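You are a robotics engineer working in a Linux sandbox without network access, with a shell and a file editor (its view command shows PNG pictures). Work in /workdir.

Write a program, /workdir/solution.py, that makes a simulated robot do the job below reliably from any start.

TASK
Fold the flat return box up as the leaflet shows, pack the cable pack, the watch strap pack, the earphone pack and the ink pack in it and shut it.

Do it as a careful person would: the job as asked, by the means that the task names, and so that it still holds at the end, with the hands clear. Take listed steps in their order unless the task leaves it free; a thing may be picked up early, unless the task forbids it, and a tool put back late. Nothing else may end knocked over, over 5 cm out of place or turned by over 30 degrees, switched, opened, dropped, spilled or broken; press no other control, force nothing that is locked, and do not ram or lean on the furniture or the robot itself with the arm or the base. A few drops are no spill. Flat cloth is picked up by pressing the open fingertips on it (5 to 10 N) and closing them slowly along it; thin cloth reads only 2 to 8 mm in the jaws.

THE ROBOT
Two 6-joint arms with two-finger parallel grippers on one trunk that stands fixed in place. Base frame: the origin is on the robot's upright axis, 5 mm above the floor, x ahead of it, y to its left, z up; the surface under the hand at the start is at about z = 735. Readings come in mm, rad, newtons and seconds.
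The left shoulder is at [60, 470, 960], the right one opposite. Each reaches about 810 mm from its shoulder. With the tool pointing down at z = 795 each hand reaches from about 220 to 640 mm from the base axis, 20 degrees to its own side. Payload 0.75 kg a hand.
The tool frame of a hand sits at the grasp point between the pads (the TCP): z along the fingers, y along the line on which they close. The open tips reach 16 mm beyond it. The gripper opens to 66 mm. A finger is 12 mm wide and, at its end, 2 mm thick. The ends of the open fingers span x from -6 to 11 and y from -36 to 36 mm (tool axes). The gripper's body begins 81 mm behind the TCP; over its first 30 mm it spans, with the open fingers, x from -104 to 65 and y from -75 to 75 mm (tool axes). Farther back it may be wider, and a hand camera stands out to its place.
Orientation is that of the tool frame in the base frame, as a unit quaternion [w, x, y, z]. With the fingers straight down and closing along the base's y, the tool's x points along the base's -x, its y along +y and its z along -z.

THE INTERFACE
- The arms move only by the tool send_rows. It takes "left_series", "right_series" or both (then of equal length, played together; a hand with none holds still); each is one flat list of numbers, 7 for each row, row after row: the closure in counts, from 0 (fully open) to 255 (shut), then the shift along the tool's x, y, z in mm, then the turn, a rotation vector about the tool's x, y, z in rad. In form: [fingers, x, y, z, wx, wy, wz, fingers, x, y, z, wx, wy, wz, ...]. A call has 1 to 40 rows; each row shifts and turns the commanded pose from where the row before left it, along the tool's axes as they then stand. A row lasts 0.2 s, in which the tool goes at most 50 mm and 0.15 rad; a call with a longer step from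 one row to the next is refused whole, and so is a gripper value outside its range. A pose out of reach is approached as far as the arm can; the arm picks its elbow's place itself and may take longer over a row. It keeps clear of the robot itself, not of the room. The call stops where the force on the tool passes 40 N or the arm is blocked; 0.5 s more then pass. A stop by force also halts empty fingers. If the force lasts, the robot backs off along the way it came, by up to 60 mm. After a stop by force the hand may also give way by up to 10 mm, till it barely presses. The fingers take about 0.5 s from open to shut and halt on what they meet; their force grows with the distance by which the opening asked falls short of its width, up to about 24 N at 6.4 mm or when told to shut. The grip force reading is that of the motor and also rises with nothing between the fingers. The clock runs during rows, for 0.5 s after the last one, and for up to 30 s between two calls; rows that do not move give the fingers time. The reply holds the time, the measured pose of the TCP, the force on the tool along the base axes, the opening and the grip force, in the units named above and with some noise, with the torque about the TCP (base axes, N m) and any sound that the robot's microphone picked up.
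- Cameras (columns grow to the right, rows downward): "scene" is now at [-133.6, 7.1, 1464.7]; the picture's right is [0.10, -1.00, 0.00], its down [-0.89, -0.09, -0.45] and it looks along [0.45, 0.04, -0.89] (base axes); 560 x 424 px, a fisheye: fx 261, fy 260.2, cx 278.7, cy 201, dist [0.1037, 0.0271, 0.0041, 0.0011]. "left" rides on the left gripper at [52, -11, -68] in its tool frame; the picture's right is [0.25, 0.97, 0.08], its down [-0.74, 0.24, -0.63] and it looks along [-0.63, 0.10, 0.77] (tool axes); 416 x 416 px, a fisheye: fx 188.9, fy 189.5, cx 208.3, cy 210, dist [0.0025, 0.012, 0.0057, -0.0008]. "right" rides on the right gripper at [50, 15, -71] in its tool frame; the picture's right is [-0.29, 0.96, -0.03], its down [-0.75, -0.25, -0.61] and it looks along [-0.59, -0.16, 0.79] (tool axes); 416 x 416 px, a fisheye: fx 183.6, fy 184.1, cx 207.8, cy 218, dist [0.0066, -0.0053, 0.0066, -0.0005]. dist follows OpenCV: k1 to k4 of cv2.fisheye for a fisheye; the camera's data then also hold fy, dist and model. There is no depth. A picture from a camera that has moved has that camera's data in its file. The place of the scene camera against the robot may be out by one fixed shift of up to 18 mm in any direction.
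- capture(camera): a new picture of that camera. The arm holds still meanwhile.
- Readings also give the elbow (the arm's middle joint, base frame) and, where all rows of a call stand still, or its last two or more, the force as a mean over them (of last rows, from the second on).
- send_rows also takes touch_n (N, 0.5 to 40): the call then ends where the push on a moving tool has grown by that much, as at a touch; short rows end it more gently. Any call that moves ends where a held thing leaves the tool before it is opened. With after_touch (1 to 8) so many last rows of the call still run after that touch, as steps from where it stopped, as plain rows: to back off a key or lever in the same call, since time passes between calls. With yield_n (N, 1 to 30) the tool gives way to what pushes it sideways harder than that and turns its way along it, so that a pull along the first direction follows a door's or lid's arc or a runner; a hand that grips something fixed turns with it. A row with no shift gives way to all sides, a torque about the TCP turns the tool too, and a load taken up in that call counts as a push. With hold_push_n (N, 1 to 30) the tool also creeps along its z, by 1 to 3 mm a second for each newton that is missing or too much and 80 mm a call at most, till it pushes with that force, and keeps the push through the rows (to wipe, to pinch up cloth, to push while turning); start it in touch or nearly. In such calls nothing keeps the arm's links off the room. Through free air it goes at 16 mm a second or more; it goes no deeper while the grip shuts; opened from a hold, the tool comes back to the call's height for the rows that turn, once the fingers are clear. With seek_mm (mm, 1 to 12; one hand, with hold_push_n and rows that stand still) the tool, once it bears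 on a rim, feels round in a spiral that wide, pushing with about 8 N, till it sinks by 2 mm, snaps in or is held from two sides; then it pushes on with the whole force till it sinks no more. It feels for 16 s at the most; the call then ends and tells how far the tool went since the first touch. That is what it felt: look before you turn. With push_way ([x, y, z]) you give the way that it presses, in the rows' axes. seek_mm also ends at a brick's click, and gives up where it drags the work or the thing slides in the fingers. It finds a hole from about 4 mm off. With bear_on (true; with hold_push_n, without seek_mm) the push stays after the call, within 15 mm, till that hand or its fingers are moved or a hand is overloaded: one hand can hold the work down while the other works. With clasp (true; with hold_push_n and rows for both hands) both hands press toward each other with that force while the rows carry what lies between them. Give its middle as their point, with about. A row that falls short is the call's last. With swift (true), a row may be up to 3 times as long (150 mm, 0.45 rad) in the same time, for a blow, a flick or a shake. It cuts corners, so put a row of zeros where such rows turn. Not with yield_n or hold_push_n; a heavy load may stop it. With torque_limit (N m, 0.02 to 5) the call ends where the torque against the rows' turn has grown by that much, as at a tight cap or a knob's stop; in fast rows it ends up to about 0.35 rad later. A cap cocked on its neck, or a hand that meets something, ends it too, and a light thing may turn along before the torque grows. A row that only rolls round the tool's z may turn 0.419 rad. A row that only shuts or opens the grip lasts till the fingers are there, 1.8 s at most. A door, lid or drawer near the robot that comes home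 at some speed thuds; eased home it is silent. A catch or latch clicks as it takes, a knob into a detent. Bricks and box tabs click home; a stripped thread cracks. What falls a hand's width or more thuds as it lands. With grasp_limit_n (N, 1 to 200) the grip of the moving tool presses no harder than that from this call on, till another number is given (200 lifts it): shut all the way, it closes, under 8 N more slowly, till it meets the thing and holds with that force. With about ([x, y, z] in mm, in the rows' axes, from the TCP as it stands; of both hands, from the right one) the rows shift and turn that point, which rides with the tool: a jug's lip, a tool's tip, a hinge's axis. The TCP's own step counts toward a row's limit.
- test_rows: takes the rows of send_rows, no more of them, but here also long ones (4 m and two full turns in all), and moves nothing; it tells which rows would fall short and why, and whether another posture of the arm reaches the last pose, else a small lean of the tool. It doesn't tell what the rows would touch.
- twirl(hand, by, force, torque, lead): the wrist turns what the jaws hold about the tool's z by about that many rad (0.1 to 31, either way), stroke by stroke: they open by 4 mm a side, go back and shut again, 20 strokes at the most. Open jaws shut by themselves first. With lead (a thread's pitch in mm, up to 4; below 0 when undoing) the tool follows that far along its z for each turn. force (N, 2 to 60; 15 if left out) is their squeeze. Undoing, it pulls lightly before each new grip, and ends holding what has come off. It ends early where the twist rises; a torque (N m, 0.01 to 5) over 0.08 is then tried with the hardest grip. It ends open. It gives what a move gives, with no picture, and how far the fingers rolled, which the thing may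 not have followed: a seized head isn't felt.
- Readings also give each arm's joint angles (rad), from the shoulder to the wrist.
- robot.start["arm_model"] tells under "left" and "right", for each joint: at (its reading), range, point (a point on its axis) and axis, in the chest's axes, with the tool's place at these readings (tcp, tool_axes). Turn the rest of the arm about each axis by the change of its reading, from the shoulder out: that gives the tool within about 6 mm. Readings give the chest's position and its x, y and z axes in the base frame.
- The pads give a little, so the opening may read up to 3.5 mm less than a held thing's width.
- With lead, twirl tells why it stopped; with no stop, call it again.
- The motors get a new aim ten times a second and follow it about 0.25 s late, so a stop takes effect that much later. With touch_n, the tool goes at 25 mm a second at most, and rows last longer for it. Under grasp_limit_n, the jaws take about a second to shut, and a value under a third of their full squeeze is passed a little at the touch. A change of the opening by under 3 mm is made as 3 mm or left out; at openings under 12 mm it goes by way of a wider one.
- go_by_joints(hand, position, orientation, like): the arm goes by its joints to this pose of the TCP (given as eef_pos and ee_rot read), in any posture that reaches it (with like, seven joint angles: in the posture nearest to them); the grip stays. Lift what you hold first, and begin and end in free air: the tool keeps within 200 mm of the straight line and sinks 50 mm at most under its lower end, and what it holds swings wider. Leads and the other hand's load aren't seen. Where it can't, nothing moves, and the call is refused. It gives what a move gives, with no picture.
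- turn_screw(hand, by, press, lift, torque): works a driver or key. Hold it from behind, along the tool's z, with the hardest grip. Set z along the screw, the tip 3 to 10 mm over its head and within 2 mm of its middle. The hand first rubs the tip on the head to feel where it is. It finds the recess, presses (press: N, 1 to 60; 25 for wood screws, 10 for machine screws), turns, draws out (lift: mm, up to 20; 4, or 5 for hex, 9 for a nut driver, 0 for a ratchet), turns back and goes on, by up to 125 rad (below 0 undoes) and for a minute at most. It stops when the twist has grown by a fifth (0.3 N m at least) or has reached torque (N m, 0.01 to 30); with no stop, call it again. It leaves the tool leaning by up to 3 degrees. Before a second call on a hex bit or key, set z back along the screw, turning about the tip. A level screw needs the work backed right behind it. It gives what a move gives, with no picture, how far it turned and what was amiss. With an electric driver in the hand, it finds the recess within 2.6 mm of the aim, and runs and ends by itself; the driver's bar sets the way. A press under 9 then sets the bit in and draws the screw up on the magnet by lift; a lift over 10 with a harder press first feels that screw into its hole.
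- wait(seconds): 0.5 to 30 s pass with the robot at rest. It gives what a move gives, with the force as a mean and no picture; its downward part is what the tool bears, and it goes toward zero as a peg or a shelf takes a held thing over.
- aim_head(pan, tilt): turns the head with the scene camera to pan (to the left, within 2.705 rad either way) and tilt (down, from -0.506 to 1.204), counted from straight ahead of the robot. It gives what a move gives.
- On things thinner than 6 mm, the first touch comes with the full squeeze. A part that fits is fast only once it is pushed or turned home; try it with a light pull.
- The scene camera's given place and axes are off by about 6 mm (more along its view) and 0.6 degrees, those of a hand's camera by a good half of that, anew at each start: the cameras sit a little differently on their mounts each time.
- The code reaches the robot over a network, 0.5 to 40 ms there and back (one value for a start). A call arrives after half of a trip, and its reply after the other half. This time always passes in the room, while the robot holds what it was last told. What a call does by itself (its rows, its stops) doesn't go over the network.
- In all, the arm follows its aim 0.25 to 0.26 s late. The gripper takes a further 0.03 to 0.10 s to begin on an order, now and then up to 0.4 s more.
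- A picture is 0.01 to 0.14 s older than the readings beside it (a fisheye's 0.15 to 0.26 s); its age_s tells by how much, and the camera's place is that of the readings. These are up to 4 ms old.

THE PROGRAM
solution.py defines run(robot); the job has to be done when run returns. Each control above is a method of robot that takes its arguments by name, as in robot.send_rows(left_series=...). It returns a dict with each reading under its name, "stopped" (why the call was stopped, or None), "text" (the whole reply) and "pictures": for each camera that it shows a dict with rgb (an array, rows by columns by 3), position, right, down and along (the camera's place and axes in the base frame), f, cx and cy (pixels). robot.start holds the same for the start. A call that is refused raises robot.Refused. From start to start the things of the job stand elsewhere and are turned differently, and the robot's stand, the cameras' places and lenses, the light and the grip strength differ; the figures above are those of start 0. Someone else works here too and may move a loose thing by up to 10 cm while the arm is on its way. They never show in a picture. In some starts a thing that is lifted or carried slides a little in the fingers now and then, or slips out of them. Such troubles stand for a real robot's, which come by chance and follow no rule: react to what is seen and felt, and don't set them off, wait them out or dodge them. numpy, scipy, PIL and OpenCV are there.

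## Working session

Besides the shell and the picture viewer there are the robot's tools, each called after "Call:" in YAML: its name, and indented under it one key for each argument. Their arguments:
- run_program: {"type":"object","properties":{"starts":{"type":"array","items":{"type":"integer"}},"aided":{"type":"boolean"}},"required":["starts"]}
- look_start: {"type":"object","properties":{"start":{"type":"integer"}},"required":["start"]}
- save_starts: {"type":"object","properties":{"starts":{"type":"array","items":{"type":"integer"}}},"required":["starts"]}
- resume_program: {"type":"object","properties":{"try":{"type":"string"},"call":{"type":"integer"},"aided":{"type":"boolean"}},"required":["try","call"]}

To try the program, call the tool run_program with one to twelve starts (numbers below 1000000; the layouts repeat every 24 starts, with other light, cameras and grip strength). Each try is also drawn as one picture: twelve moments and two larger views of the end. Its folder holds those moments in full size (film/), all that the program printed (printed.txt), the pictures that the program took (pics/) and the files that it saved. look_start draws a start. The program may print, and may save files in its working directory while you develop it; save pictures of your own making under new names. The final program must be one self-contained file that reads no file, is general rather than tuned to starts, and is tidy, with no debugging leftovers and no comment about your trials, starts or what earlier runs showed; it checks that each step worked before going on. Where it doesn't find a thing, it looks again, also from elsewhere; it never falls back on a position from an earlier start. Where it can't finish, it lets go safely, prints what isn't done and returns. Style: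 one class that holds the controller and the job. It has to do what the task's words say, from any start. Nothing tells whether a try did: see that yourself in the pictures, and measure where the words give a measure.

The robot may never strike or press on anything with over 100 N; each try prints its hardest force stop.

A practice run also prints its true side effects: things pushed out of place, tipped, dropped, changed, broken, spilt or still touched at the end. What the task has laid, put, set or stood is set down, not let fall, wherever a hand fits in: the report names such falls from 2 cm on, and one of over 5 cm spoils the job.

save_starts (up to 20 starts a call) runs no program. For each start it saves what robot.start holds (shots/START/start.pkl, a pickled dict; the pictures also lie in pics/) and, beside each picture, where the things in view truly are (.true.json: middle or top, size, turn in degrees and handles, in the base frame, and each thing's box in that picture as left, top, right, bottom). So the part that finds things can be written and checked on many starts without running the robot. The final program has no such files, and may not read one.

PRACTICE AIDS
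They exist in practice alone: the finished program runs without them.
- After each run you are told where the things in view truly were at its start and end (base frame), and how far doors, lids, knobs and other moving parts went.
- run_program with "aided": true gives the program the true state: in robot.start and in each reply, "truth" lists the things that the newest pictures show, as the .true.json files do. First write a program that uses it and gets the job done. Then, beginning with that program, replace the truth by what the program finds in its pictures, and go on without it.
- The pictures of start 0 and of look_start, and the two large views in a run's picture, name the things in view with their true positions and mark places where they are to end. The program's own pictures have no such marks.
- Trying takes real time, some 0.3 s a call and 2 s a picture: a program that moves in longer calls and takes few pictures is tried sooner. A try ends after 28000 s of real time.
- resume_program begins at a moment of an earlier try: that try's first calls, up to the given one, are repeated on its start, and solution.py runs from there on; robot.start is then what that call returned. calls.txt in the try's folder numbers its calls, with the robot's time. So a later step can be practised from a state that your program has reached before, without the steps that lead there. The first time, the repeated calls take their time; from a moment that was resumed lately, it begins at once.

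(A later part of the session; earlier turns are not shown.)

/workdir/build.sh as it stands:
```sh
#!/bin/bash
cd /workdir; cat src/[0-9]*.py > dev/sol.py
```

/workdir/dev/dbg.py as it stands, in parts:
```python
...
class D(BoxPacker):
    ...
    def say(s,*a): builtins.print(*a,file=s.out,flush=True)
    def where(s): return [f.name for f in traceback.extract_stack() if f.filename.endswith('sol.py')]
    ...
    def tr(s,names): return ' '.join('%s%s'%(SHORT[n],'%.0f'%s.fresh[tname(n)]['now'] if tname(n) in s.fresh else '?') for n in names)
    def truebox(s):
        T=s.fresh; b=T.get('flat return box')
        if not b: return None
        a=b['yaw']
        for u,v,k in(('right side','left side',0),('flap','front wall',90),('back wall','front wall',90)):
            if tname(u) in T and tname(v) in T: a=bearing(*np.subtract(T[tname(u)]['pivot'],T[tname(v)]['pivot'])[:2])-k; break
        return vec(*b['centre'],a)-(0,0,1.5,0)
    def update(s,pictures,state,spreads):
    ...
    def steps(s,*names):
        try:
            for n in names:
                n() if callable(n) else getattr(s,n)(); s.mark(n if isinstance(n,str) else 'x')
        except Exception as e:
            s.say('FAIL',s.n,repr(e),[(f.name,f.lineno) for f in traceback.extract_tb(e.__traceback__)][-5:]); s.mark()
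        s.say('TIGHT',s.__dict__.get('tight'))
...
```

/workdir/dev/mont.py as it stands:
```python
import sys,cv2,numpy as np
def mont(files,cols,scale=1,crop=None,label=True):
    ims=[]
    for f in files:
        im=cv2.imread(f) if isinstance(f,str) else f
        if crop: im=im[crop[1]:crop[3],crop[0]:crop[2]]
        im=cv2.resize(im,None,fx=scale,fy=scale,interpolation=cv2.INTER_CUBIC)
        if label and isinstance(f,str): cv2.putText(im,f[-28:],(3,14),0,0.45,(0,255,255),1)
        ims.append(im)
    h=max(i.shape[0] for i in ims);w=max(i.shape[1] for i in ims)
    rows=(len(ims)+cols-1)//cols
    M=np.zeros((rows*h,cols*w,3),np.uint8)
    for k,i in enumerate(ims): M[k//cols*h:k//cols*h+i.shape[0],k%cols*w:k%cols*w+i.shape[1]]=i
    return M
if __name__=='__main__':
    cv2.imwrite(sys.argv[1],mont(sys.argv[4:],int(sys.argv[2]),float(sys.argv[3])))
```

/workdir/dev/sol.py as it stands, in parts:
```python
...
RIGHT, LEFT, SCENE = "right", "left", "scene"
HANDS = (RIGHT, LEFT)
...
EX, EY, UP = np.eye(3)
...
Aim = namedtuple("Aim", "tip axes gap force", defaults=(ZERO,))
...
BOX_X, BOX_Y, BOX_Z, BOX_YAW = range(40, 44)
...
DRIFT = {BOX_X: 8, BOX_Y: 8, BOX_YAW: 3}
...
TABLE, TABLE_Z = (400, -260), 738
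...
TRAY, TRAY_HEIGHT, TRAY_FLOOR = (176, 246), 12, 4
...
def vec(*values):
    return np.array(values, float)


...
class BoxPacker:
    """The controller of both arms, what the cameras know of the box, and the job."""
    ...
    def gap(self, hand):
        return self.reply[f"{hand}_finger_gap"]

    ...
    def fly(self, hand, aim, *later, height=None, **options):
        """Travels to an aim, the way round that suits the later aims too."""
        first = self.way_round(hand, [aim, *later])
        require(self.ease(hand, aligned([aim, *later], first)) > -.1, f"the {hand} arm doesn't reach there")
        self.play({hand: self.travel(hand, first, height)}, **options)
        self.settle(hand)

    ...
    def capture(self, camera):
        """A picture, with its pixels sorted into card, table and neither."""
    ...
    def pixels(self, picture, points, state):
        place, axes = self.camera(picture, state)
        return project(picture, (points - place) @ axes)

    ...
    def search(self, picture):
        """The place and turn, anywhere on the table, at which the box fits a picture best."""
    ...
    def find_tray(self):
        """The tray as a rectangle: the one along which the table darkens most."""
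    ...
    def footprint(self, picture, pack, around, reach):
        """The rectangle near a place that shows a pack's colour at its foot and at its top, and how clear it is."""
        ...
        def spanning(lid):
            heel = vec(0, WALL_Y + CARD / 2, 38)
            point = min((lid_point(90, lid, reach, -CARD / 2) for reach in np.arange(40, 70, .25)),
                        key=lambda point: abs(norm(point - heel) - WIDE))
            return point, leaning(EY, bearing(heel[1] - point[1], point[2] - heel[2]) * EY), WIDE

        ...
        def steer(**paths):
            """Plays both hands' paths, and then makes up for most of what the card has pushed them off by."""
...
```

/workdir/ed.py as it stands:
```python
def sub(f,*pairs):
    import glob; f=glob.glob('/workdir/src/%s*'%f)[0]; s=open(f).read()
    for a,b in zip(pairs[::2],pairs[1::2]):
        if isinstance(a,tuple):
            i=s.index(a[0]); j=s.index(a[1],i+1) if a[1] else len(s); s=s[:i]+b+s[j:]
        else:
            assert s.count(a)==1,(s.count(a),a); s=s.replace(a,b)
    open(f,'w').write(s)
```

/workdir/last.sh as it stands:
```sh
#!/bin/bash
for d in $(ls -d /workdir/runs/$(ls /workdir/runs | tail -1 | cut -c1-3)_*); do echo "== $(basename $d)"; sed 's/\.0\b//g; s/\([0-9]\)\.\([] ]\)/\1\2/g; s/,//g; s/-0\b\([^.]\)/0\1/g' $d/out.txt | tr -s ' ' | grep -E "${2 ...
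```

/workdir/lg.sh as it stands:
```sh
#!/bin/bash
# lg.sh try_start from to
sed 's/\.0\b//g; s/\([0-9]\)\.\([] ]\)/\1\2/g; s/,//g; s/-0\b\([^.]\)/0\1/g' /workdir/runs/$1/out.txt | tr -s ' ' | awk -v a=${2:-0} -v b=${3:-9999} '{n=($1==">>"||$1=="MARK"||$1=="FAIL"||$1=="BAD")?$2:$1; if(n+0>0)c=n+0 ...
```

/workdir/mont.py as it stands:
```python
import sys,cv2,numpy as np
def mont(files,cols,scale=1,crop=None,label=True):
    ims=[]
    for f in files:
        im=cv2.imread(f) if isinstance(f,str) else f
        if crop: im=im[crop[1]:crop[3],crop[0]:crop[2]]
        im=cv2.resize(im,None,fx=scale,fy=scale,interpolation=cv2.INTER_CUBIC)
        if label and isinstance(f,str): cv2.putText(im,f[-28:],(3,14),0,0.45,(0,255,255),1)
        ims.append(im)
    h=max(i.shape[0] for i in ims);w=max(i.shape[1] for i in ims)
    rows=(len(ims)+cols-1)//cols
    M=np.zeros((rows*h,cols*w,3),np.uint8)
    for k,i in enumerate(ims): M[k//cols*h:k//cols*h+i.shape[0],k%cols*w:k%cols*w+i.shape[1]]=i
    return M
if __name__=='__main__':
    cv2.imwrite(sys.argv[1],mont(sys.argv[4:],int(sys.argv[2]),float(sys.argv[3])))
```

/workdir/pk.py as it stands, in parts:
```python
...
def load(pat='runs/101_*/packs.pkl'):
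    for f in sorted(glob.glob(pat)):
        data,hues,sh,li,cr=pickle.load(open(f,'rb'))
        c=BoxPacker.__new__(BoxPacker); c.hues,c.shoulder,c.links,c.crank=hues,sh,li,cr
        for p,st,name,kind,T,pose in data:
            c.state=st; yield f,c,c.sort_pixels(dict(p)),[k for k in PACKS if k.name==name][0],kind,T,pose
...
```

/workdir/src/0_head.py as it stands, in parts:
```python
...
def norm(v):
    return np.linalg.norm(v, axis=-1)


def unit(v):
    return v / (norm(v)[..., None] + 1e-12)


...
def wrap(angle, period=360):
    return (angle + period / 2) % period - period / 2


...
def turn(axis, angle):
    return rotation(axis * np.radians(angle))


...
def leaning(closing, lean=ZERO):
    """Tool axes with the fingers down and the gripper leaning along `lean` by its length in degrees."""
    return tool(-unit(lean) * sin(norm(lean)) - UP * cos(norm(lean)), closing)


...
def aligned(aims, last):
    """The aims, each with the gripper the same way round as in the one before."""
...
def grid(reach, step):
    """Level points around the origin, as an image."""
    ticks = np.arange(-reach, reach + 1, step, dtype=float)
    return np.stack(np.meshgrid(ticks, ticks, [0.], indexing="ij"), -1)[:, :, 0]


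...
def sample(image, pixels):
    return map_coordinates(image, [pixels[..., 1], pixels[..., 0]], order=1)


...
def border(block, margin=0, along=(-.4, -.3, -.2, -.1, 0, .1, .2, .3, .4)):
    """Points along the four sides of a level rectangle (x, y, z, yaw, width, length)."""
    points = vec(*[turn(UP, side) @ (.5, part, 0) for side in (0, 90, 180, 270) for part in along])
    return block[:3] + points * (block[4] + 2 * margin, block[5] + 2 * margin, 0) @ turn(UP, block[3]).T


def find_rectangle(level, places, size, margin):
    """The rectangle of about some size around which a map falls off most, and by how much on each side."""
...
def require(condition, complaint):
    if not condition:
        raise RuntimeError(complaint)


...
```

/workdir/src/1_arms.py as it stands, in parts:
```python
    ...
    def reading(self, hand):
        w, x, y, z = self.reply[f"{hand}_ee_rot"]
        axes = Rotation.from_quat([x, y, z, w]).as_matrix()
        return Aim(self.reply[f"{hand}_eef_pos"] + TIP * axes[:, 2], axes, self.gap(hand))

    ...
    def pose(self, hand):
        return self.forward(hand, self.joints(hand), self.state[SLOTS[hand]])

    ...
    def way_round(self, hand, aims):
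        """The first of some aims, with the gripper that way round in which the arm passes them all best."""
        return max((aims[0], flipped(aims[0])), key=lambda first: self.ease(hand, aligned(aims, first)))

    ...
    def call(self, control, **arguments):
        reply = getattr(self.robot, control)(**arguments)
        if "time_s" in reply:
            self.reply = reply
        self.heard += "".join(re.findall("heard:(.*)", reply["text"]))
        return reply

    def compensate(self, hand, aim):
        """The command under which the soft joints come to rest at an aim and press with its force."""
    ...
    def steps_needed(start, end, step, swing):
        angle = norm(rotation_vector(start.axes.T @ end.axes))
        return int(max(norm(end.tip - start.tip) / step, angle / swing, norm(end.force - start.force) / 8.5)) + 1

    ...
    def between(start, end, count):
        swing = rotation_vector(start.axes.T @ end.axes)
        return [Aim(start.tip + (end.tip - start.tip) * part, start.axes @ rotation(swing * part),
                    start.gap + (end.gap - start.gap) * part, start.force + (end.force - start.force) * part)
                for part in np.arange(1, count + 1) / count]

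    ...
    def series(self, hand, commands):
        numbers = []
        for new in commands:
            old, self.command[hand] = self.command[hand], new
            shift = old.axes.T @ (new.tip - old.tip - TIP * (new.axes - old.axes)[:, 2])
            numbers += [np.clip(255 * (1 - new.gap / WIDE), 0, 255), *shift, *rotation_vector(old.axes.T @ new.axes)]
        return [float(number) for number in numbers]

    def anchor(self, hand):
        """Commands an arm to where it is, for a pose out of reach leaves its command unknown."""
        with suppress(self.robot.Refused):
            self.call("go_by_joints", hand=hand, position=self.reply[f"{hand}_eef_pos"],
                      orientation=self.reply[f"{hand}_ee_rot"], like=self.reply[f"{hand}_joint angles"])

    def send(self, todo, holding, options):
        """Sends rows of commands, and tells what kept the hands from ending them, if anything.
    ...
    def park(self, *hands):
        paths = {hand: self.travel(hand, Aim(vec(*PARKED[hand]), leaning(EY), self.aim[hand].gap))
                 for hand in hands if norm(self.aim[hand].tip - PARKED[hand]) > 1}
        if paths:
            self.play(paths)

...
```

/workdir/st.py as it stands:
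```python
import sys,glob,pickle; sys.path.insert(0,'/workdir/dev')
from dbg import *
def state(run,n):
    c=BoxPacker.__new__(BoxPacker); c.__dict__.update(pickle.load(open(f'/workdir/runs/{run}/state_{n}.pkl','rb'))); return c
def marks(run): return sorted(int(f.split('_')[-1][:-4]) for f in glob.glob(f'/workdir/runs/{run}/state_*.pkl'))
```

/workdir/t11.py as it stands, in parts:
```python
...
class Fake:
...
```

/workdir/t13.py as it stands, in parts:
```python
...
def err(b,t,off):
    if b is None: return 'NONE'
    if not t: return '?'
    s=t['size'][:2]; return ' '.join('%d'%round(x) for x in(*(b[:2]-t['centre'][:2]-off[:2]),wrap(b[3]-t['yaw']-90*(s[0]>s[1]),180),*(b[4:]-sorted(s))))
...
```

View /tmp/a.jpg

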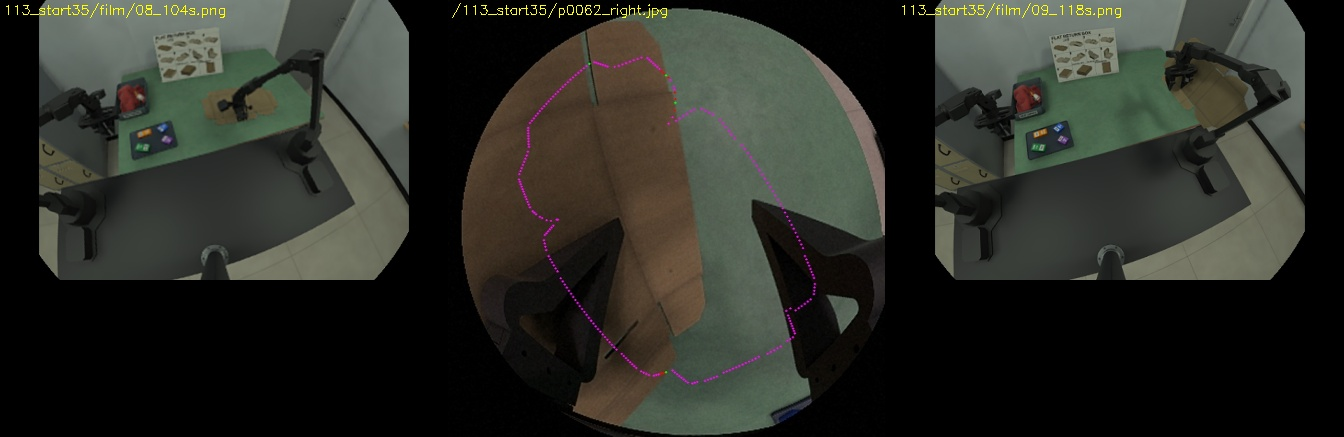

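```bash
cd /workdir && python - <<'E'
from ed import sub
sub(1,("    def send(","        if complaint or any("),'''    def send(self, todo, holding, pushing, options):
        """Sends rows of commands, and tells what kept the hands from ending them, if anything.

        Card that gives way in the jaws stops a call like a lost load, so the rows are taken up again,
        unless the opening is now less than that of what the hand was `holding`.
        A hand that is `pushing` down on purpose and is stopped by force goes on more lightly.
        """
        stops = 0
        while all(todo.values()):
            rows = {hand: [self.command[hand]] for hand in todo}
            for commands in zip(*todo.values()):
                pairs = list(zip(rows.values(), commands))
                parts = max(self.steps_needed(done[-1], new, 46, .148) for done, new in pairs)
                for done, new in pairs:
                    done += self.between(done[-1], new, parts)
            reply = self.call("send_rows", **options,
                              **{f"{hand}_series": self.series(hand, rows[hand][1:41]) for hand in rows})
            if not reply["stopped"] and "out of reach" not in reply["text"]:
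                todo = {hand: rows[hand][41:] for hand in rows}
                continue
            for hand in () if reply["stopped"] else HANDS:
                self.anchor(hand)
            row = re.search(r"row (\\d+)", reply["text"])
            todo = {hand: done[int(row[1]) + 1 if row else 41:] or done[-1:] for hand, done in rows.items()}
            todo = {hand: todo.get(hand, [self.command[hand]] * max(map(len, todo.values()))) for hand in HANDS}
            self.command = {hand: self.reading(hand)._replace(gap=todo[hand][0].gap) for hand in HANDS}
            overloaded = [hand for hand in pushing if f"({hand} hand): the force" in reply["text"]]
            for hand in overloaded:
                todo[hand] = [command._replace(tip=command.tip + 2.5 * UP) for command in todo[hand]]
            if reply["stopped"] and not overloaded and "left the tool" not in reply["text"]:
                return "a hand ran into something"
            if any(self.gap(hand) < least for hand, least in holding.items()):
                return "it slipped from the fingers"
            stops += 1 + len(overloaded)
            if stops > 7:
                return "a hand doesn't get where it should"
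        return None

    def play(self, paths, holding=-1, pressing=False, **options):
        """Plays a path of aims for one hand or both; only `pressing` may end short of it."""
        count = max(map(len, paths.values()))
        todo = {hand: [self.compensate(hand, aim) for aim in aligned(path + path[-1:] * count, self.aim[hand])[:count]]
                for hand, path in paths.items()}
        pushing = [hand for hand in HANDS if any(aim.force[2] < -10 for aim in paths.get(hand, [self.aim[hand]]))]
        complaint = self.send(todo, dict.fromkeys(paths, holding), pushing, options)
''')
E
./build.sh; ./lg.sh 113_start40 300 | grep -v '>>' | cut -c1-120; ./lg.sh 113_start37 530 | cut -c1-110 | head -8
```

```text
300 682s [ 331 -153 -169] e 0 0 0 157/0 wt=85(80) rw=93(101)
312 714s [ 330 -153 -169] e 0 -1 0 154/0 wt=85(80) rw=93(101) lw=64
322 737s [ 329 -154 -170] e -1 -2 0 167/1 wt=84(80) rw=93(101) lw=92
333 762s [ 329 -152 -170] e 0 0 0 187/0 wt=84(80) flap=69(69)
MARK 334 fold_back 768
338 776s [ 329 -155 -170] e 0 -1 0 187/0 wt=84(80) rw=93(101)
372 828s cable [-30 31] [32 57]
376 837s [ 329 -155 -170] e 0 -1 0 230/0 wt=84(80) rw=93(101)
413 896s watch [39 28] [34 73]
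417 906s [ 329 -156 -170] e -1 -1 0 212/0 wt=84(80) rw=93(101)
450 957s earph [ 25 -21] [39 43]
454 967s [ 329 -156 -170] e -1 -1 0 192/0 wt=84(80) rw=93(101)
488 1021s ink p [-33 -25] [40 53]
MARK 488 pack_all 1021
490 1025s [ 327 -155 -170] e -3 -1 0 200/0 wt=84(80) rw=93(101)
lid: a hand ran into something
519 1079s [ 329 -147 -171] e -1 -1 0 182/0 wt=84(80) bw=52(51) lid=43(44) flap=70(70) rw=93(101)
lid: a hand ran into something
537 1120s [ 332 -146 -171] e -1 -2 0 120/0 wt=84(80) bw=51(51) lid=45(44) flap=67(69) rw=93(101)
lid: a hand ran into something
555 1161s [ 334 -147 -171] e -1 -2 0 122/0 wt=84(80) bw=51(51) lid=44(44) flap=65(67) rw=93(101)
FAIL 555 RuntimeError("the lid doesn't stay folded") [('steps' 77) ('shut' 1428) ('bend' 912) ('require' 253)]
TIGHT None
543 1179s ink p [-30 -26] [37 49]
MARK 543 pack_all 1179
545 1182s [ 319 -150 -170] e -2 -1 0 182/1 wt=84(78) iw=95(101)
 >> 566 send stopped in row 1 (right hand): the force on the tool passed its limit at 46 N (the readings are f
lid: a hand ran into something
571 1235s [ 322 -142 -171] e -1 -1 0 182/0 wt=84(78) bw=52(51) lid=45(46) flap=70(70)
598 1296s [ 327 -134 -171] e -1 0 0 182/0 wt=84(78) bw=87(87) lid=87(92) flap=92(88)
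 599 send r [ 2.3 -63.8 59 ] e [ 2 0 -1] g 66 0 F [ 1 -1 1] bw87 lid92 wt78 iw101
```

```bash
cd /workdir && cat > lid.py <<'E'
import sys; sys.path.insert(0,'/workdir/dev')
from dbg import *
class E(D):
    def play(s,paths,**k):
        try: super().play(paths,**k)
        finally:
          if 'steer' in s.where() and s.__dict__.get('snap'):
            s.k=s.__dict__.get('k',0)+1
            if s.k>=s.snap:
                T={}
                for cam in (SCENE,LEFT,RIGHT):
                    r=s.robot.capture(camera=cam); cv2.imwrite(f'c{s.k:02d}_{cam}.jpg',r['pictures'][cam]['rgb'][:,:,::-1]); T.update({t['name']:t for t in r['truth']})
                s.fresh=T; s.say('  k',s.k,s.tr(['back wall','lid','flap','right wing','left wing','right side','left side']),s.truebox())
E
cat > solution.py <<'E'
import sys; sys.path.insert(0,'/workdir')
from lid import *
def run(robot):
    c=E(robot,('113_start40',490)); c.verbose=['steer']; c.side=-EY; c.snap=4
    c.steps('tuck_lid')
E
```

```text
(no output)
```

Call:
resume_program:
  try: "113_start40"
  call: 490
  aided: true

```text
start 40: the program ran to its end; ended at 1068 s after 46 calls; force stops 1, the hardest at 53 N; side effects: flat box lid is still touched; picture: runs/114_start40/film.png
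truly, at the start (base frame, mm): flat return box middle [325.0, -155.0, 741.0], turned -66.0 degrees; cable pack middle [446.0, 210.0, 752.0], turned 65.0 degrees; flat return box inside top [327.0, -154.0, 743.0], turned -66.0 degrees; watch strap pack middle [439.0, 134.0, 753.0], turned 157.0 degrees; earphone pack middle [327.0, 240.0, 753.0], turned -124.0 degrees; ink pack middle [314.0, 148.0, 753.0], turned -179.0 degrees; flat return box left side middle [281.0, -55.0, 741.0], turned to 0.0 degrees (shut 90.0, open 0.0); flat return box left back ear middle [365.0, -18.0, 741.0], turned to 0.0 degrees (shut 90.0, open 0.0); flat return box back wall middle [409.0, -118.0, 741.0], turned to -0.0 degrees (shut 90.0, open 0.0); flat return box left lid wing middle [452.0, 8.0, 741.0], turned to 0.0 degrees (shut 90.0, open 0.0); flat return box lid middle [489.0, -84.0, 741.0], turned to -0.0 degrees (shut 90.0, open 0.0); flat return box left front ear middle [195.0, -92.0, 741.0], turned to -0.0 degrees (shut 90.0, open 0.0); flat return box front wall middle [241.0, -191.0, 741.0], turned to -0.0 degrees (shut 90.0, open 0.0); flat return box wall top middle [217.0, -202.0, 741.0], turned to -0.0 degrees (shut 90.0, open 0.0); flat return box right back ear middle [452.0, -218.0, 741.0], turned to 0.0 degrees (shut 90.0, open 0.0); flat return box right side middle [369.0, -255.0, 741.0], turned to 0.0 degrees (shut 90.0, open 0.0)
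truly, at the end (base frame, mm): flat return box wall top middle [317.0, -82.0, 787.0], turned to 80.0 degrees (shut 90.0, open 0.0); flat return box lid flap middle [318.0, -90.0, 794.0], turned to 97.0 degrees (shut 90.0, open 0.0); flat return box lid middle [328.0, -153.0, 799.0], turned to 77.9 degrees (shut 90.0, open 0.0); flat return box front wall middle [316.0, -79.0, 764.0], turned to 89.4 degrees (shut 90.0, open 0.0); flat return box back wall middle [339.0, -215.0, 764.0], turned to 90.4 degrees (shut 90.0, open 0.0); flat return box right back ear middle [278.0, -222.0, 764.0], turned to 89.8 degrees (shut 90.0, open 0.0); flat return box right lid wing middle [250.0, -160.0, 784.0], turned to 103.1 degrees (shut 90.0, open 0.0); flat return box right side middle [242.0, -162.0, 764.0], turned to 90.7 degrees (shut 90.0, open 0.0); goods tray middle [378.0, 179.0, 746.0], turned -94.0 degrees
truly, parts that move: flat return box left side turns from 90 (shut) to 0 (open) degrees: 0 at the start, 0 to 141.9 on the way, 89.6 at the end; flat return box left back ear turns from 90 (shut) to 0 (open) degrees: 0 at the start, -12.2 to 153.1 on the way, 90.1 at the end; flat return box back wall turns from 90 (shut) to 0 (open) degrees: -0 at the start, -1 to 90.6 on the way, 90.4 at the end; flat return box left lid wing turns from 90 (shut) to 0 (open) degrees: 0 at the start, 0 to 168 on the way, 93.2 at the end; flat return box lid turns from 90 (shut) to 0 (open) degrees: -0 at the start, -5.2 to 78.5 on the way, 77.9 at the end; flat return box left front ear turns from 90 (shut) to 0 (open) degrees: -0 at the start, -11.9 to 153.1 on the way, 89.6 at the end; flat return box front wall turns from 90 (shut) to 0 (open) degrees: -0 at the start, -0.2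 to 90.6 on the way, 89.4 at the end; flat return box wall top turns from 90 (shut) to 0 (open) degrees: -0 at the start, -3.3 to 87.3 on the way, 80 at the end
```

```bash
cd /workdir && ./last.sh 40 | cut -c1-120
```

```text
== 114_start40
 499 send r [-5.4 18.2 75.3] e [-5 4 3] g 65.7 0 F [-1 2 -2] 
 500 send r [-0.6 16.4 72.5] e [-4 5 2] g 65.7 0 F [-4 0 -1] 
 501 send r [-0.1 15.4 72.9] e [-4 5 2] g 65.7 0 F [-3 1 -2] 
 502 send r [-0.3 14.3 73.8] e [-5 5 3] g 65.7 0 F [-1 1 0] 
 k 4 bw90 lid62 flap69 rw101 lw93 rs91 ls? [ 323 -156 739.5 -170.5]
 505 send r [ 1.9 13.6 69.4] e [-2 4 0] g 65.7 0 F [1 2 4] 
 505 send l [ -6.3 -52.7 73.8] e [-6 -1 -2] g 0 16 F [ 2 -7 1] 
 k 5 bw90 lid66 flap111 rw101 lw? rs91 ls? [ 322 -155 739.5 -168.7]
 506 send r [ 0.8 14.2 73.2] e [-2 4 1] g 65.7 0 F [ 1 2 -2] 
 506 send l [ 0.3 -51.7 72.7] e [-4 0 -3] g 0 15 F [-3 4 -2] 
 k 6 bw89 lid64 flap110 rw101 lw? rs91 ls? [ 323 -155 739.5 -170.9]
 507 send r [-1.1 10 68.2] e [-4 3 2] g 65.7 0 F [ 1 2 0] 
 507 send l [ 2.1 -54.5 59.9] e [-2 0 -4] g 0 15 F [0 -2 1] 
 k 7 bw90 lid68 flap112 rw101 lw? rs91 ls? [ 324 -154 739.5 -170.5]
 508 send r [-1.3 8.4 62.5] e [-4 3 2] g 65.7 0 F [3 3 4] 
 508 send l [ -0.6 -53.9 52.5] e [-3 1 -1] g 0 15 F [ 1 -4 1] 
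 k 8 bw90 lid74 flap114 rw101 lw? rs91 ls? [ 324 -154 739.5 -172.4]
 509 send r [-1.4 7.9 58.3] e [-5 3 3] g 65.7 0 F [2 3 6] 
 k 9 bw90 lid78 flap116 rw101 lw? rs91 ls? [ 324 -154 739.5 -171.3]
 511 send r [-5.4 1.9 57.6] e [-10 0 13] g 65.4 0 F [ 8 7 23] 
 k 10 bw91 lid78 flap97 rw102 lw? rs91 ls? [ 327 -149 739.5 -170.5]
 >> 512 send stopped in row 1 (right hand): the force on the tool passed its limit at 53 N (the readings are from after 
 512 send r [-5.9 1.1 58.7] e [-15 -3 23] g 65.7 0 F [0 1 3] 
 k 11 bw90 lid78 flap97 rw103 lw? rs91 ls? None
FAIL 512 RuntimeError('a hand ran into something') [('steer' 1384) ('play' 5) ('play' 37) ('play' 459) ('require' 253)]
TIGHT None
```

```bash
cd /workdir/runs/114_start40 && python ../../mont.py /tmp/a.jpg 3 1.1 c08_left.jpg c09_left.jpg c10_left.jpg c08_right.jpg c09_right.jpg c10_right.jpg
```

```text
(no output)
```

View /tmp/a.jpg

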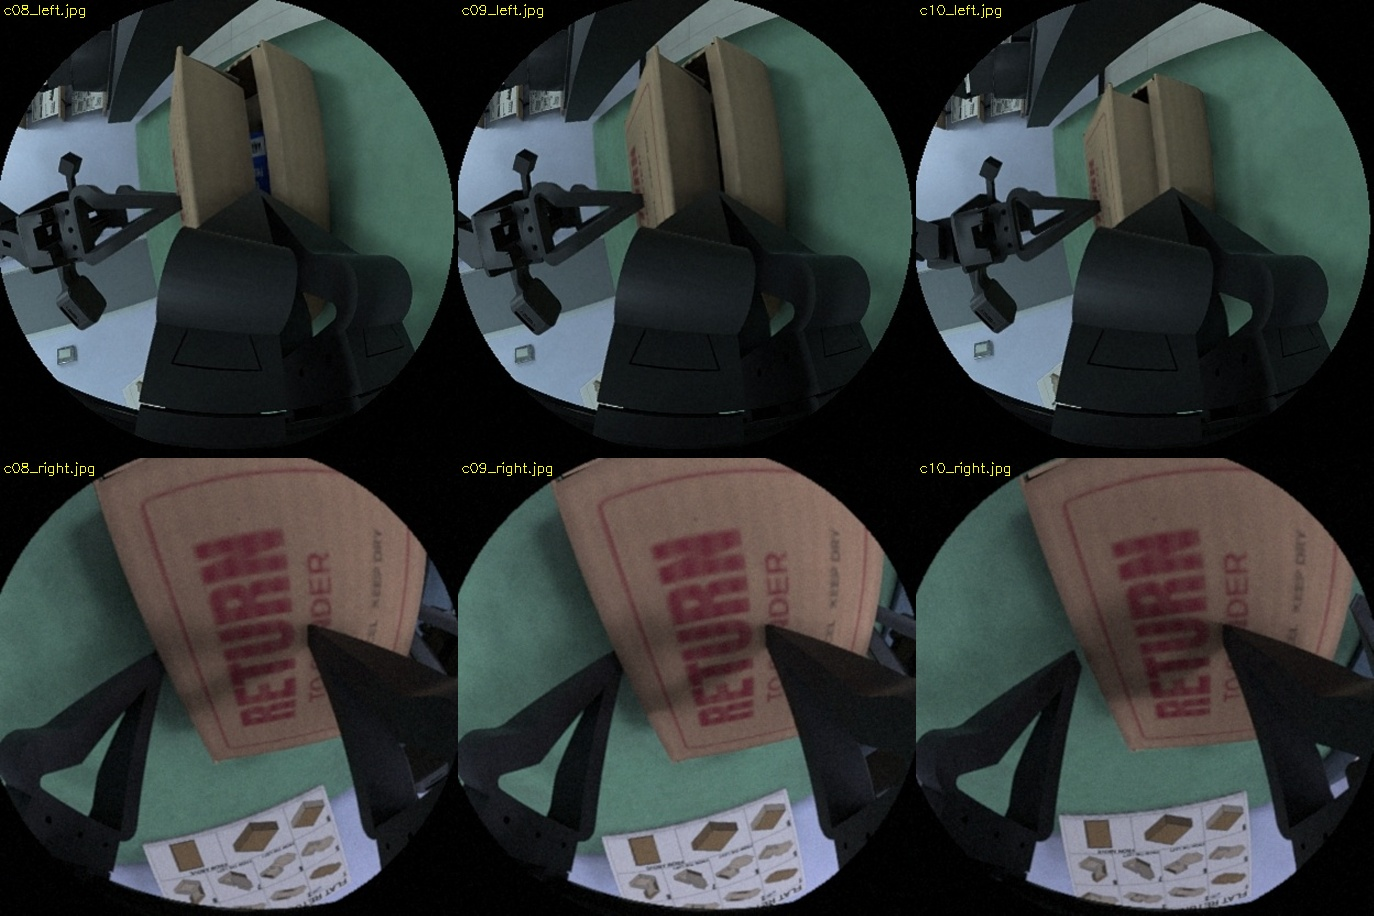

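```bash
cd /workdir && python - <<'E'
from ed import sub
sub(0,'(32, 71), (1, 1))','(32, 71), (1, -1))','(42, 52), (1, -1))','(42, 52), (1, 1))')
sub(4,"(block[5] / 2 + 3, 44 - block[4] / 2)","(66 - block[5] / 2, 44 - block[4] / 2)",
"""        for lids in ((85, 88, 91, 91), (93,)):
            steer(right=list(map(spanning, lids)))
""","""        require(steer(right=list(map(spanning, (85, 88, 91, 91)))) > 83, "the lid is blocked")
        steer(right=[spanning(93)])
""")
E
./build.sh; ./lg.sh 113_start38 570 | cut -c1-110;  sed -n '585,614p' runs/113_start38/calls.txt | sed 's/send_rows//' | tr '\n' ';'; cat > t17.py <<'E'
from st import *
c=state('113_start38',614); print(c.tray)
E
python t17.py; python mont.py /tmp/a.jpg 2 1 $(ls runs/113_start38/pics/*scene.png | sort -V | tail -2)
```

```text
581 1207s [ 323 -154 -171] e -2 -1 0 82/0 wt=57(80) bw=87(87) lid=91(92) flap=88(88)
 582 send r [ -0.7 -61.1 59.4] e [-1 3 -1] g 66 0 F [-1 0 1] bw87 lid92 wt80 iw99
 585 send r [ 0.4 -63.3 48.2] e [0 1 0] g 66 0 F [-1 -1 30] bw87 lid93 wt90 iw90
 586 send r [ -3 -67.4 63.8] e [-3 -3 4] g 66 0 F [-2 -1 -2] bw87 lid93 wt89 iw90
MARK 586 shut 1221
FAIL 614 RuntimeError("the tray can't be moved") [('steps' 77) ('finish' 1442) ('put_tray_back' 1280) ('move_t
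TIGHT {('left' 1 'hold_down'): 0.025}
585 1219.6 s ;586 1221.3 s ;587 1225.9 s ;588 1225.9 s capture;589 1232.8 s ;590 1233.5 s ;591 1234.8 s ;592 1236.0 s ;593 1236.9 s ;594 1238.8 s ;595 1245.2 s ;596 1245.2 s capture;597 1252.1 s ;598 1252.8 s ;599 1253.5 s ;600 1254.9 s ;601 1256.0 s ;602 1256.9 s ;603 1258.9 s ;604 1265.2 s ;605 1265.2 s capture;606 1272.1 s ;607 1272.8 s ;608 1273.5 s ;609 1274.9 s ;610 1276.0 s ;611 1276.9 s ;612 1278.9 s ;613 1285.2 s ;614 1285.2 s capture;[390.8 125.1 741.4  76.5 192.8 243.6]
```

View /tmp/a.jpg

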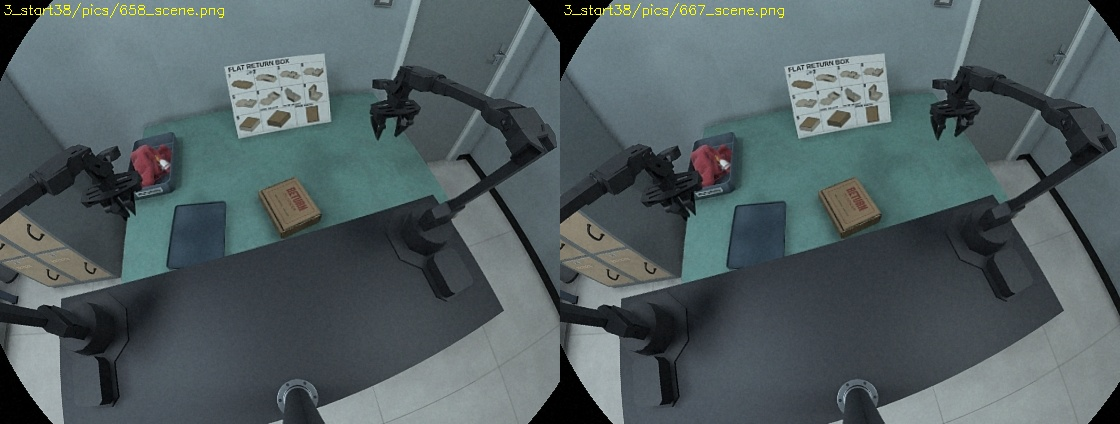

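```bash
cd /workdir && cat t13.py | head -30
```

```text
import sys,pickle,time,os; sys.path.insert(0,'dev')
from sol import *; from mont import mont; from t11 import Fake; from truth import load
np.set_printoptions(precision=0,suppress=True,linewidth=200)
def err(b,t,off):
    if b is None: return 'NONE'
    if not t: return '?'
    s=t['size'][:2]; return ' '.join('%d'%round(x) for x in(*(b[:2]-t['centre'][:2]-off[:2]),wrap(b[3]-t['yaw']-90*(s[0]>s[1]),180),*(b[4:]-sorted(s))))
if __name__=='__main__':
  for i in sorted(map(int,os.listdir('shots'))):
    T,S=load(i); r=Fake(); r.start=S; c=BoxPacker(r); b=T['B']; c.state[40:42]=TABLE; c.park=lambda *a:0
    r.pic=S['pictures']['scene']; p=c.capture(SCENE); c.state=c.search(p); ok=c.update([p],[c.state],DRIFT); off=c.state[40:43]+1.5*UP-b['centre']
    t=time.time(); tray,p=c.find_tray(); t1=time.time()
    print(i,err(tray,T.get('goods tray'),off),'||',' | '.join((lambda b,q:err(b,T.get(k.name),off)+" q%.2f"%q)(*c.footprint(p,k,tray,220)) for k in PACKS))
  print(t1-t,time.time()-t1)
```

```bash
cd /workdir && cat > t18.py <<'E'
from t13 import *
import sol
fr=sol.find_rectangle; L=[]
sol.find_rectangle=lambda *a:L.append(fr(*a)) or (L[-1][0].copy(),L[-1][1])
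for i in sorted(map(int,os.listdir('shots'))):
    T,S=load(i); r=Fake(); r.start=S; r.Refused=KeyError; c=BoxPacker(r); b=T['B']; c.state[40:42]=TABLE; c.park=lambda *a:0
    r.pic=S['pictures']['scene']; p=c.capture(SCENE); c.state=c.search(p); ok=c.update([p],[c.state],DRIFT); off=c.state[40:43]+1.5*UP-b['centre']
    tray=c.find_tray()[0]; t=T.get('goods tray')
    if t: print(i,*map(int,sorted(t['size'][:2])),'e',err(tray,t,off),'d',*np.int32(L[-1][1]*100),end=' | ')
E
python t18.py
```

```text
0 186 240 e 1 -1 0 0 6 d 47 32 43 38 | 1 176 242 e -5 2 1 2 6 d 53 49 40 51 | 2 175 256 e 1 1 1 1 4 d 64 63 64 68 | 3 174 229 e 2 3 0 2 7 d 61 58 55 62 | 5 192 227 e 1 2 0 1 9 d 68 59 58 57 | 6 183 233 e -1 -1 0 3 6 d 68 50 43 44 | 7 173 239 e 2 1 0 3 7 d 60 49 42 44 | 8 167 227 e 5 0 -1 2 7 d 55 55 46 57 | 10 184 223 e 0 0 0 2 4 d 47 32 59 61 | 12 169 253 e 7 3 1 0 -14 d 60 3 48 47 | 13 191 225 e 1 -1 0 2 7 d 64 61 49 68 | 14 187 238 e 1 -1 0 3 6 d 65 58 47 59 | 16 193 231 e 1 0 0 5 5 d 71 57 48 63 | 18 188 253 e 174 10 -82 -19 -12 d 20 38 18 24 | 19 175 257 e -2 1 0 8 1 d 68 61 66 73 | 21 194 237 e 3 1 0 4 7 d 70 55 49 61 | 22 180 243 e -1 -1 0 1 8 d 66 54 50 60 | 23 177 257 e -1 0 0 -1 3 d 67 59 52 54 | 
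```

```bash
cd /workdir && cat > solution.py <<'E'
import sys; sys.path.insert(0,'/workdir/dev')
from dbg import *
class E(D):
    def find_tray(s):
        r=super().find_tray(); s.say(r[0],s.fresh.get('goods tray',{}).get('size')); return r
    def grip(s,h,g,**k):
        r=super().grip(h,g,**k); s.say('grip',s.aim[h].tip,s.pose(h)[0],s.aim[h].axes[:,1],r,s.reply['left_contact_force'],s.state[BOX_Z]); cv2.imwrite(f'c{s.n}.jpg',s.robot.capture(camera=LEFT)['pictures'][LEFT]['rgb'][:,:,::-1]); return r
def run(robot):
    c=E(robot,('113_start38',586))
    c.steps('finish')
E
```

```text
(no output)
```

Call:
resume_program:
  try: "113_start38"
  call: 586
  aided: true

```text
start 38: the program ran to its end; ended at 1285 s after 31 calls; force stops 0; side effects: goods tray was pushed out of place; picture: runs/115_start38/film.png
truly, at the start (base frame, mm): flat return box middle [364.0, -229.0, 738.0], turned -98.0 degrees; cable pack middle [422.0, 74.0, 750.0], turned -147.0 degrees; flat return box inside top [365.0, -229.0, 739.0], turned -98.0 degrees; watch strap pack middle [429.0, 170.0, 748.0], turned 34.0 degrees; earphone pack middle [325.0, 82.0, 750.0], turned 2.0 degrees; ink pack middle [356.0, 170.0, 750.0], turned -15.0 degrees; goods tray middle [390.0, 128.0, 742.0], turned -104.0 degrees; flat return box left side middle [380.0, -121.0, 738.0], turned to 0.0 degrees (shut 90.0, open 0.0); flat return box back wall middle [455.0, -242.0, 738.0], turned to -0.0 degrees (shut 90.0, open 0.0); flat return box left back ear middle [470.0, -134.0, 738.0], turned to 0.0 degrees (shut 90.0, open 0.0); flat return box front wall middle [273.0, -215.0, 738.0], turned to -0.0 degrees (shut 90.0, open 0.0); flat return box left front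 ear middle [286.0, -107.0, 738.0], turned to -0.0 degrees (shut 90.0, open 0.0); flat return box wall top middle [247.0, -211.0, 738.0], turned to -0.0 degrees (shut 90.0, open 0.0); flat return box inner wall middle [222.0, -208.0, 738.0], turned to 0.0 degrees (shut 90.0, open 0.0); flat return box right side middle [348.0, -337.0, 738.0], turned to 0.0 degrees (shut 90.0, open 0.0); flat return box right back ear middle [438.0, -350.0, 738.0], turned to 0.0 degrees (shut 90.0, open 0.0)
truly, at the end (base frame, mm): flat return box middle [324.0, -150.0, 738.0], turned -171.0 degrees; flat return box inside top [324.0, -152.0, 739.0], turned -171.0 degrees; goods tray middle [327.0, 163.0, 742.0], turned -102.0 degrees; flat return box back wall middle [336.0, -220.0, 760.0], turned to 87.2 degrees (shut 90.0, open 0.0); flat return box right back ear middle [274.0, -225.0, 760.0], turned to 89.4 degrees (shut 90.0, open 0.0); flat return box lid middle [325.0, -157.0, 783.0], turned to 92.6 degrees (shut 90.0, open 0.0); flat return box right lid wing middle [246.0, -167.0, 766.0], turned to 96.0 degrees (shut 90.0, open 0.0); flat return box right side middle [239.0, -164.0, 760.0], turned to 89.5 degrees (shut 90.0, open 0.0); flat return box left side middle [410.0, -136.0, 760.0], turned to 89.4 degrees (shut 90.0, open 0.0); flat return box wall top middle [314.0, -85.0, 783.0], turned to 88.7 degrees (shut 90.0, open 0.0); flat return box front wall middle [313.0, -82.0, 760.0], turned to 89.3 degrees (shut 90.0, open 0.0); flat return box inner wall middle [314.0, -89.0, 761.0], turned to 90.3 degrees (shut 90.0, open 0.0); flat return box lid flap middle [315.0, -93.0, 765.0], turned to 86.9 degrees (shut 90.0, open 0.0); red t-shirt middle [676.0, 316.0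, 773.0], its own corners (two of the hem, then the upper outer ends) [[609.0, 328.0, 741.0], [669.0, 316.0, 742.0], [702.0, 223.0, 742.0], [625.0, 383.0, 741.0]], the middle of its top edge [776.0, 284.0, 742.0], 19% lying open; returns basket middle [684.0, 307.0, 767.0], turned -95.0 degrees
truly, parts that move: flat return box left side turns from 90 (shut) to 0 (open) degrees: 0 at the start, 0 to 141.3 on the way, 89.4 at the end; flat return box back wall turns from 90 (shut) to 0 (open) degrees: -0 at the start, -2.8 to 90.6 on the way, 87.2 at the end; flat return box left back ear turns from 90 (shut) to 0 (open) degrees: 0 at the start, -10.8 to 152 on the way, 89.3 at the end; flat return box front wall turns from 90 (shut) to 0 (open) degrees: -0 at the start, -0.1 to 90.6 on the way, 89.3 at the end; flat return box left front ear turns from 90 (shut) to 0 (open) degrees: -0 at the start, -10.5 to 160.2 on the way, 89.6 at the end; flat return box wall top turns from 90 (shut) to 0 (open) degrees: -0 at the start, -2.6 to 90.3 on the way, 88.7 at the end; flat return box inner wall turns from 90 (shut) to 0 (open) degrees: 0 at the start, -0.2 to 124.7 on the way, 90.3 at the end; flat return box right side turns from 90 (shut) to 0 (open) degrees: 0 at the start, 0 to 142.5 on the way, 89.5 at the end
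```

```bash
cd /workdir && ./last.sh 40 | cut -c1-140; python mont.py /tmp/a.jpg 3 .9 runs/115_start38/c*.jpg
```

```text
== 115_start38
[358.6 129.4 741.9 168.5 166.4 236.4] [187 238 13]
grip [281 145.2 741.9] [281.5 147.8 740.9] [ 1 -0.2 0 ] 0 [0.2 -0.1 2.2] 735.8696332648374
[363.4 128.6 741.9 168.5 156.8 236.4] [187 238 13]
grip [290.5 143.4 741.9] [289.7 144.4 741.6] [ 1 -0.2 0 ] 0 [0.8 -0.2 2.1] 735.8696332648374
[358.6 129.4 741.9 168.5 166.4 236.4] [187 238 13]
grip [281 145.2 741.9] [281.3 147.3 740.7] [ 1 -0.2 0 ] 0 [-0.3 0.3 5.9] 735.8696332648374
[361 129 741.9 168.5 161.6 236.4] [187 238 13]
FAIL 614 RuntimeError("the tray can't be moved") [('steps' 77) ('finish' 1447) ('put_tray_back' 1285) ('move_tray' 1253) ('require' 253)]
TIGHT {('left' 1 'hold_down'): 0.025}
```

```bash
cd /workdir && cat >> st.py <<'E'
import json
def pic(c,f,cam):
    d=json.load(open(f[:-4]+'.json')); d['rgb']=cv2.imread(f)[:,:,::-1].copy(); d.setdefault('f',d.get('fx'))
    c.call=lambda *a,**k:{'pictures':{cam:d}}; c.park=lambda *a:0
def scenes(run): return sorted(glob.glob(f'/workdir/runs/{run}/pics/*scene.png'),key=lambda f:int(f.split('/')[-1].split('_')[0]))
E
cat > t17.py <<'E'
from st import *
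c=state('113_start38',614); pic(c,scenes('113_start38')[-1],SCENE)
fr=sol.find_rectangle; L=[]
sol.find_rectangle=lambda *a:L.append((a,fr(*a))) or L[-1][1]
print(c.find_tray()[0]); (level,places,_,_),(b,d)=L[0]; print(d*100,c.state[34:40])
im=cv2.cvtColor(np.uint8(level*300),cv2.COLOR_GRAY2BGR)
for p in (border(b)-places[0,0])[:,1::-1]/3: cv2.circle(im,tuple(np.int32(p)),1,(0,0,255),-1)
cv2.imwrite('/tmp/a.jpg',cv2.resize(im[::-1,::-1],None,fx=2,fy=2))
E
python t17.py
```

```text
[362.2 128.8 741.9 168.5 159.2 236.4]
[ 7.9  0.  50.5 65.4] [  5.8   6.8 -14.1   0.    0.   -0. ]
```

View /tmp/a.jpg

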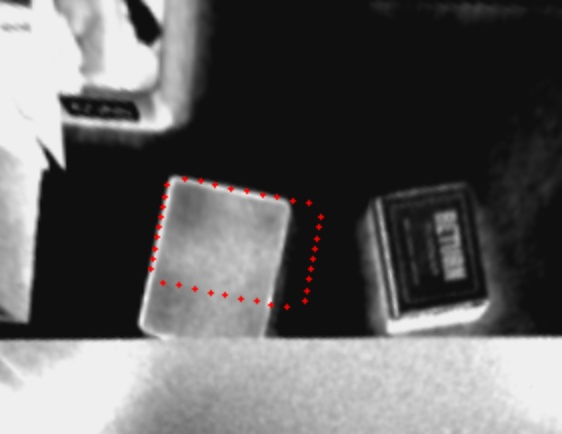

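```bash
cd /workdir && python - <<'E'
from ed import sub
sub(0,"(176, 246), 12, 4","(183, 245), 12, 4")
sub(2,("    def find_tray(","    def footprint("),'''    def find_tray(self):
        """The rectangle along which the table darkens most, how clear each side is, and the picture."""
        self.park(*HANDS)
        picture = self.capture(SCENE)
        places = vec(400, 60, self.state[BOX_Z] + TRAY_HEIGHT / 2) + grid(420, 3)[32:-32]
        shade = sample((.9 - picture["light"].clip(.63, .9)) / .27, self.pixels(picture, places, self.state))
        tray, drops = find_rectangle(shade, places, TRAY if self.tray is None else self.tray[4:], 12)
        require(drops.mean() > .3, "the tray isn't to be seen")
        return tray, drops, picture

''')
sub(4,("            tray, picture = self.find_tray()","            grasp, end = max("),'''            tray, drops, picture = self.find_tray()
            shift = vec(*goal[:2], tray[2]) - tray[:3]
            if norm(shift) < tolerance + 6 * attempt and abs(wrap(goal[3] - tray[3], 180)) < 20:
                return
            require(attempt < 3, "the tray can't be moved")
            taken = np.vstack([tray[:3], *tried] + [border(self.footprint(picture, pack, tray, 140)[0]) for pack in packs])
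            swing = turn(UP, np.clip(wrap(goal[3] - tray[3], 180), -40, 40))
            options = []
            for point, side in zip(border(tray, -4), np.repeat(range(4), 9)):
                across = turn(UP, tray[3] + 90 * side) @ EX
                grasp = Aim(vec(*point[:2], self.state[BOX_Z] + TRAY_FLOOR + 2), leaning(across), 30 if packs else 50)
                aims = [grasp, Aim(tray[:3] + shift + swing @ (grasp.tip - tray[:3]), swing @ grasp.axes, 0)]
                ease = min(.08, self.ease(LEFT, aligned(aims, self.way_round(LEFT, aims))))
                lever = norm(np.cross(point - tray[:3], unit(shift)))
                options.append((min(32, norm(taken - point).min()) + 50 * min(.4, drops[side]) + 300 * ease - .12 * lever, aims))
''',"""        for attempt in range(4):
            tray, drops""","""        tried = []
        for attempt in range(4):
            tray, drops""","""            self.fly(LEFT, grasp._replace(tip=grasp.tip + 22 * UP), end)
""","""            tried.append(grasp.tip)
            self.fly(LEFT, grasp._replace(tip=grasp.tip + 22 * UP), end)
""")
E
./build.sh; cat > t17.py <<'E'
from st import *
for run in sorted(f[5:] for f in glob.glob('runs/11[023]_*')):
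    c=state(run,marks(run)[0]); old=c.tray; c.tray=None; out=[]
    for f in scenes(run)[3:]:
        pic(c,f,SCENE)
        try: t,d,_=c.find_tray()
        except RuntimeError: out.append('X'); continue
        if c.tray is None: c.tray=t; out.append('%d'%norm(t[:2]-old[:2]))
        out.append('%d/%d'%(np.abs(t[4:]-c.tray[4:]).max(),100*np.sort(d)[1]))
    print(run[-2:],*out)
E
python t17.py
```

```text
25 1 0/76 0/77 0/77 4/78 4/35 4/79 4/82 4/82 4/86 4/85 2/90
26 0 0/90 0/89 2/90 0/72 4/77 0/72 4/71 4/72 4/72 2/72 0/87
27 1 0/89 0/90 2/90 2/89 2/47
28 1 0/95 2/95 9/27 2/95 0/95 0/95
27 0 0/87 2/90 0/89 0/91 2/47 0/94 0/95 0/95 0/95 2/95 2/96
28 1 0/94 2/96 16/31 7/44 2/96 2/96 2/96 2/95 0/95
29 0 0/85 2/87 2/86 7/88 12/39 7/88 7/88 7/88 7/88 7/88 2/81
30 0 0/86 0/87 0/85 2/88 4/28 4/91 4/90 4/91 4/94 4/91 2/86
32 1 0/95 2/94 2/94 2/75 4/78 2/78 2/77 2/79 2/78 2/78 2/96
33 0 0/86 2/87 14/23 9/35
33 0 0/86 2/87 19/35 9/29
34 0 0/59 2/61 2/61 2/54 4/74 2/57 2/55 2/55 0/54 2/55 0/61
35 0 0/88 0/89 0/89 2/93 2/94 2/94 2/94
36 5 0/91 0/91 0/91 12/88 2/26 9/90 7/89 4/90 7/92 4/91
37 0 0/94 2/94 0/94 2/93 2/38 2/93 2/94 2/92 2/94 2/92 2/77
38 0 0/81 2/82 2/82 4/73 7/35 19/85 19/83 21/84 4/75 4/81 19/87 4/78 4/78 4/81
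39 2 0/94 0/93 0/94 2/84
40 1 0/76 0/76 2/27 0/76 0/76 0/75 2/74
```

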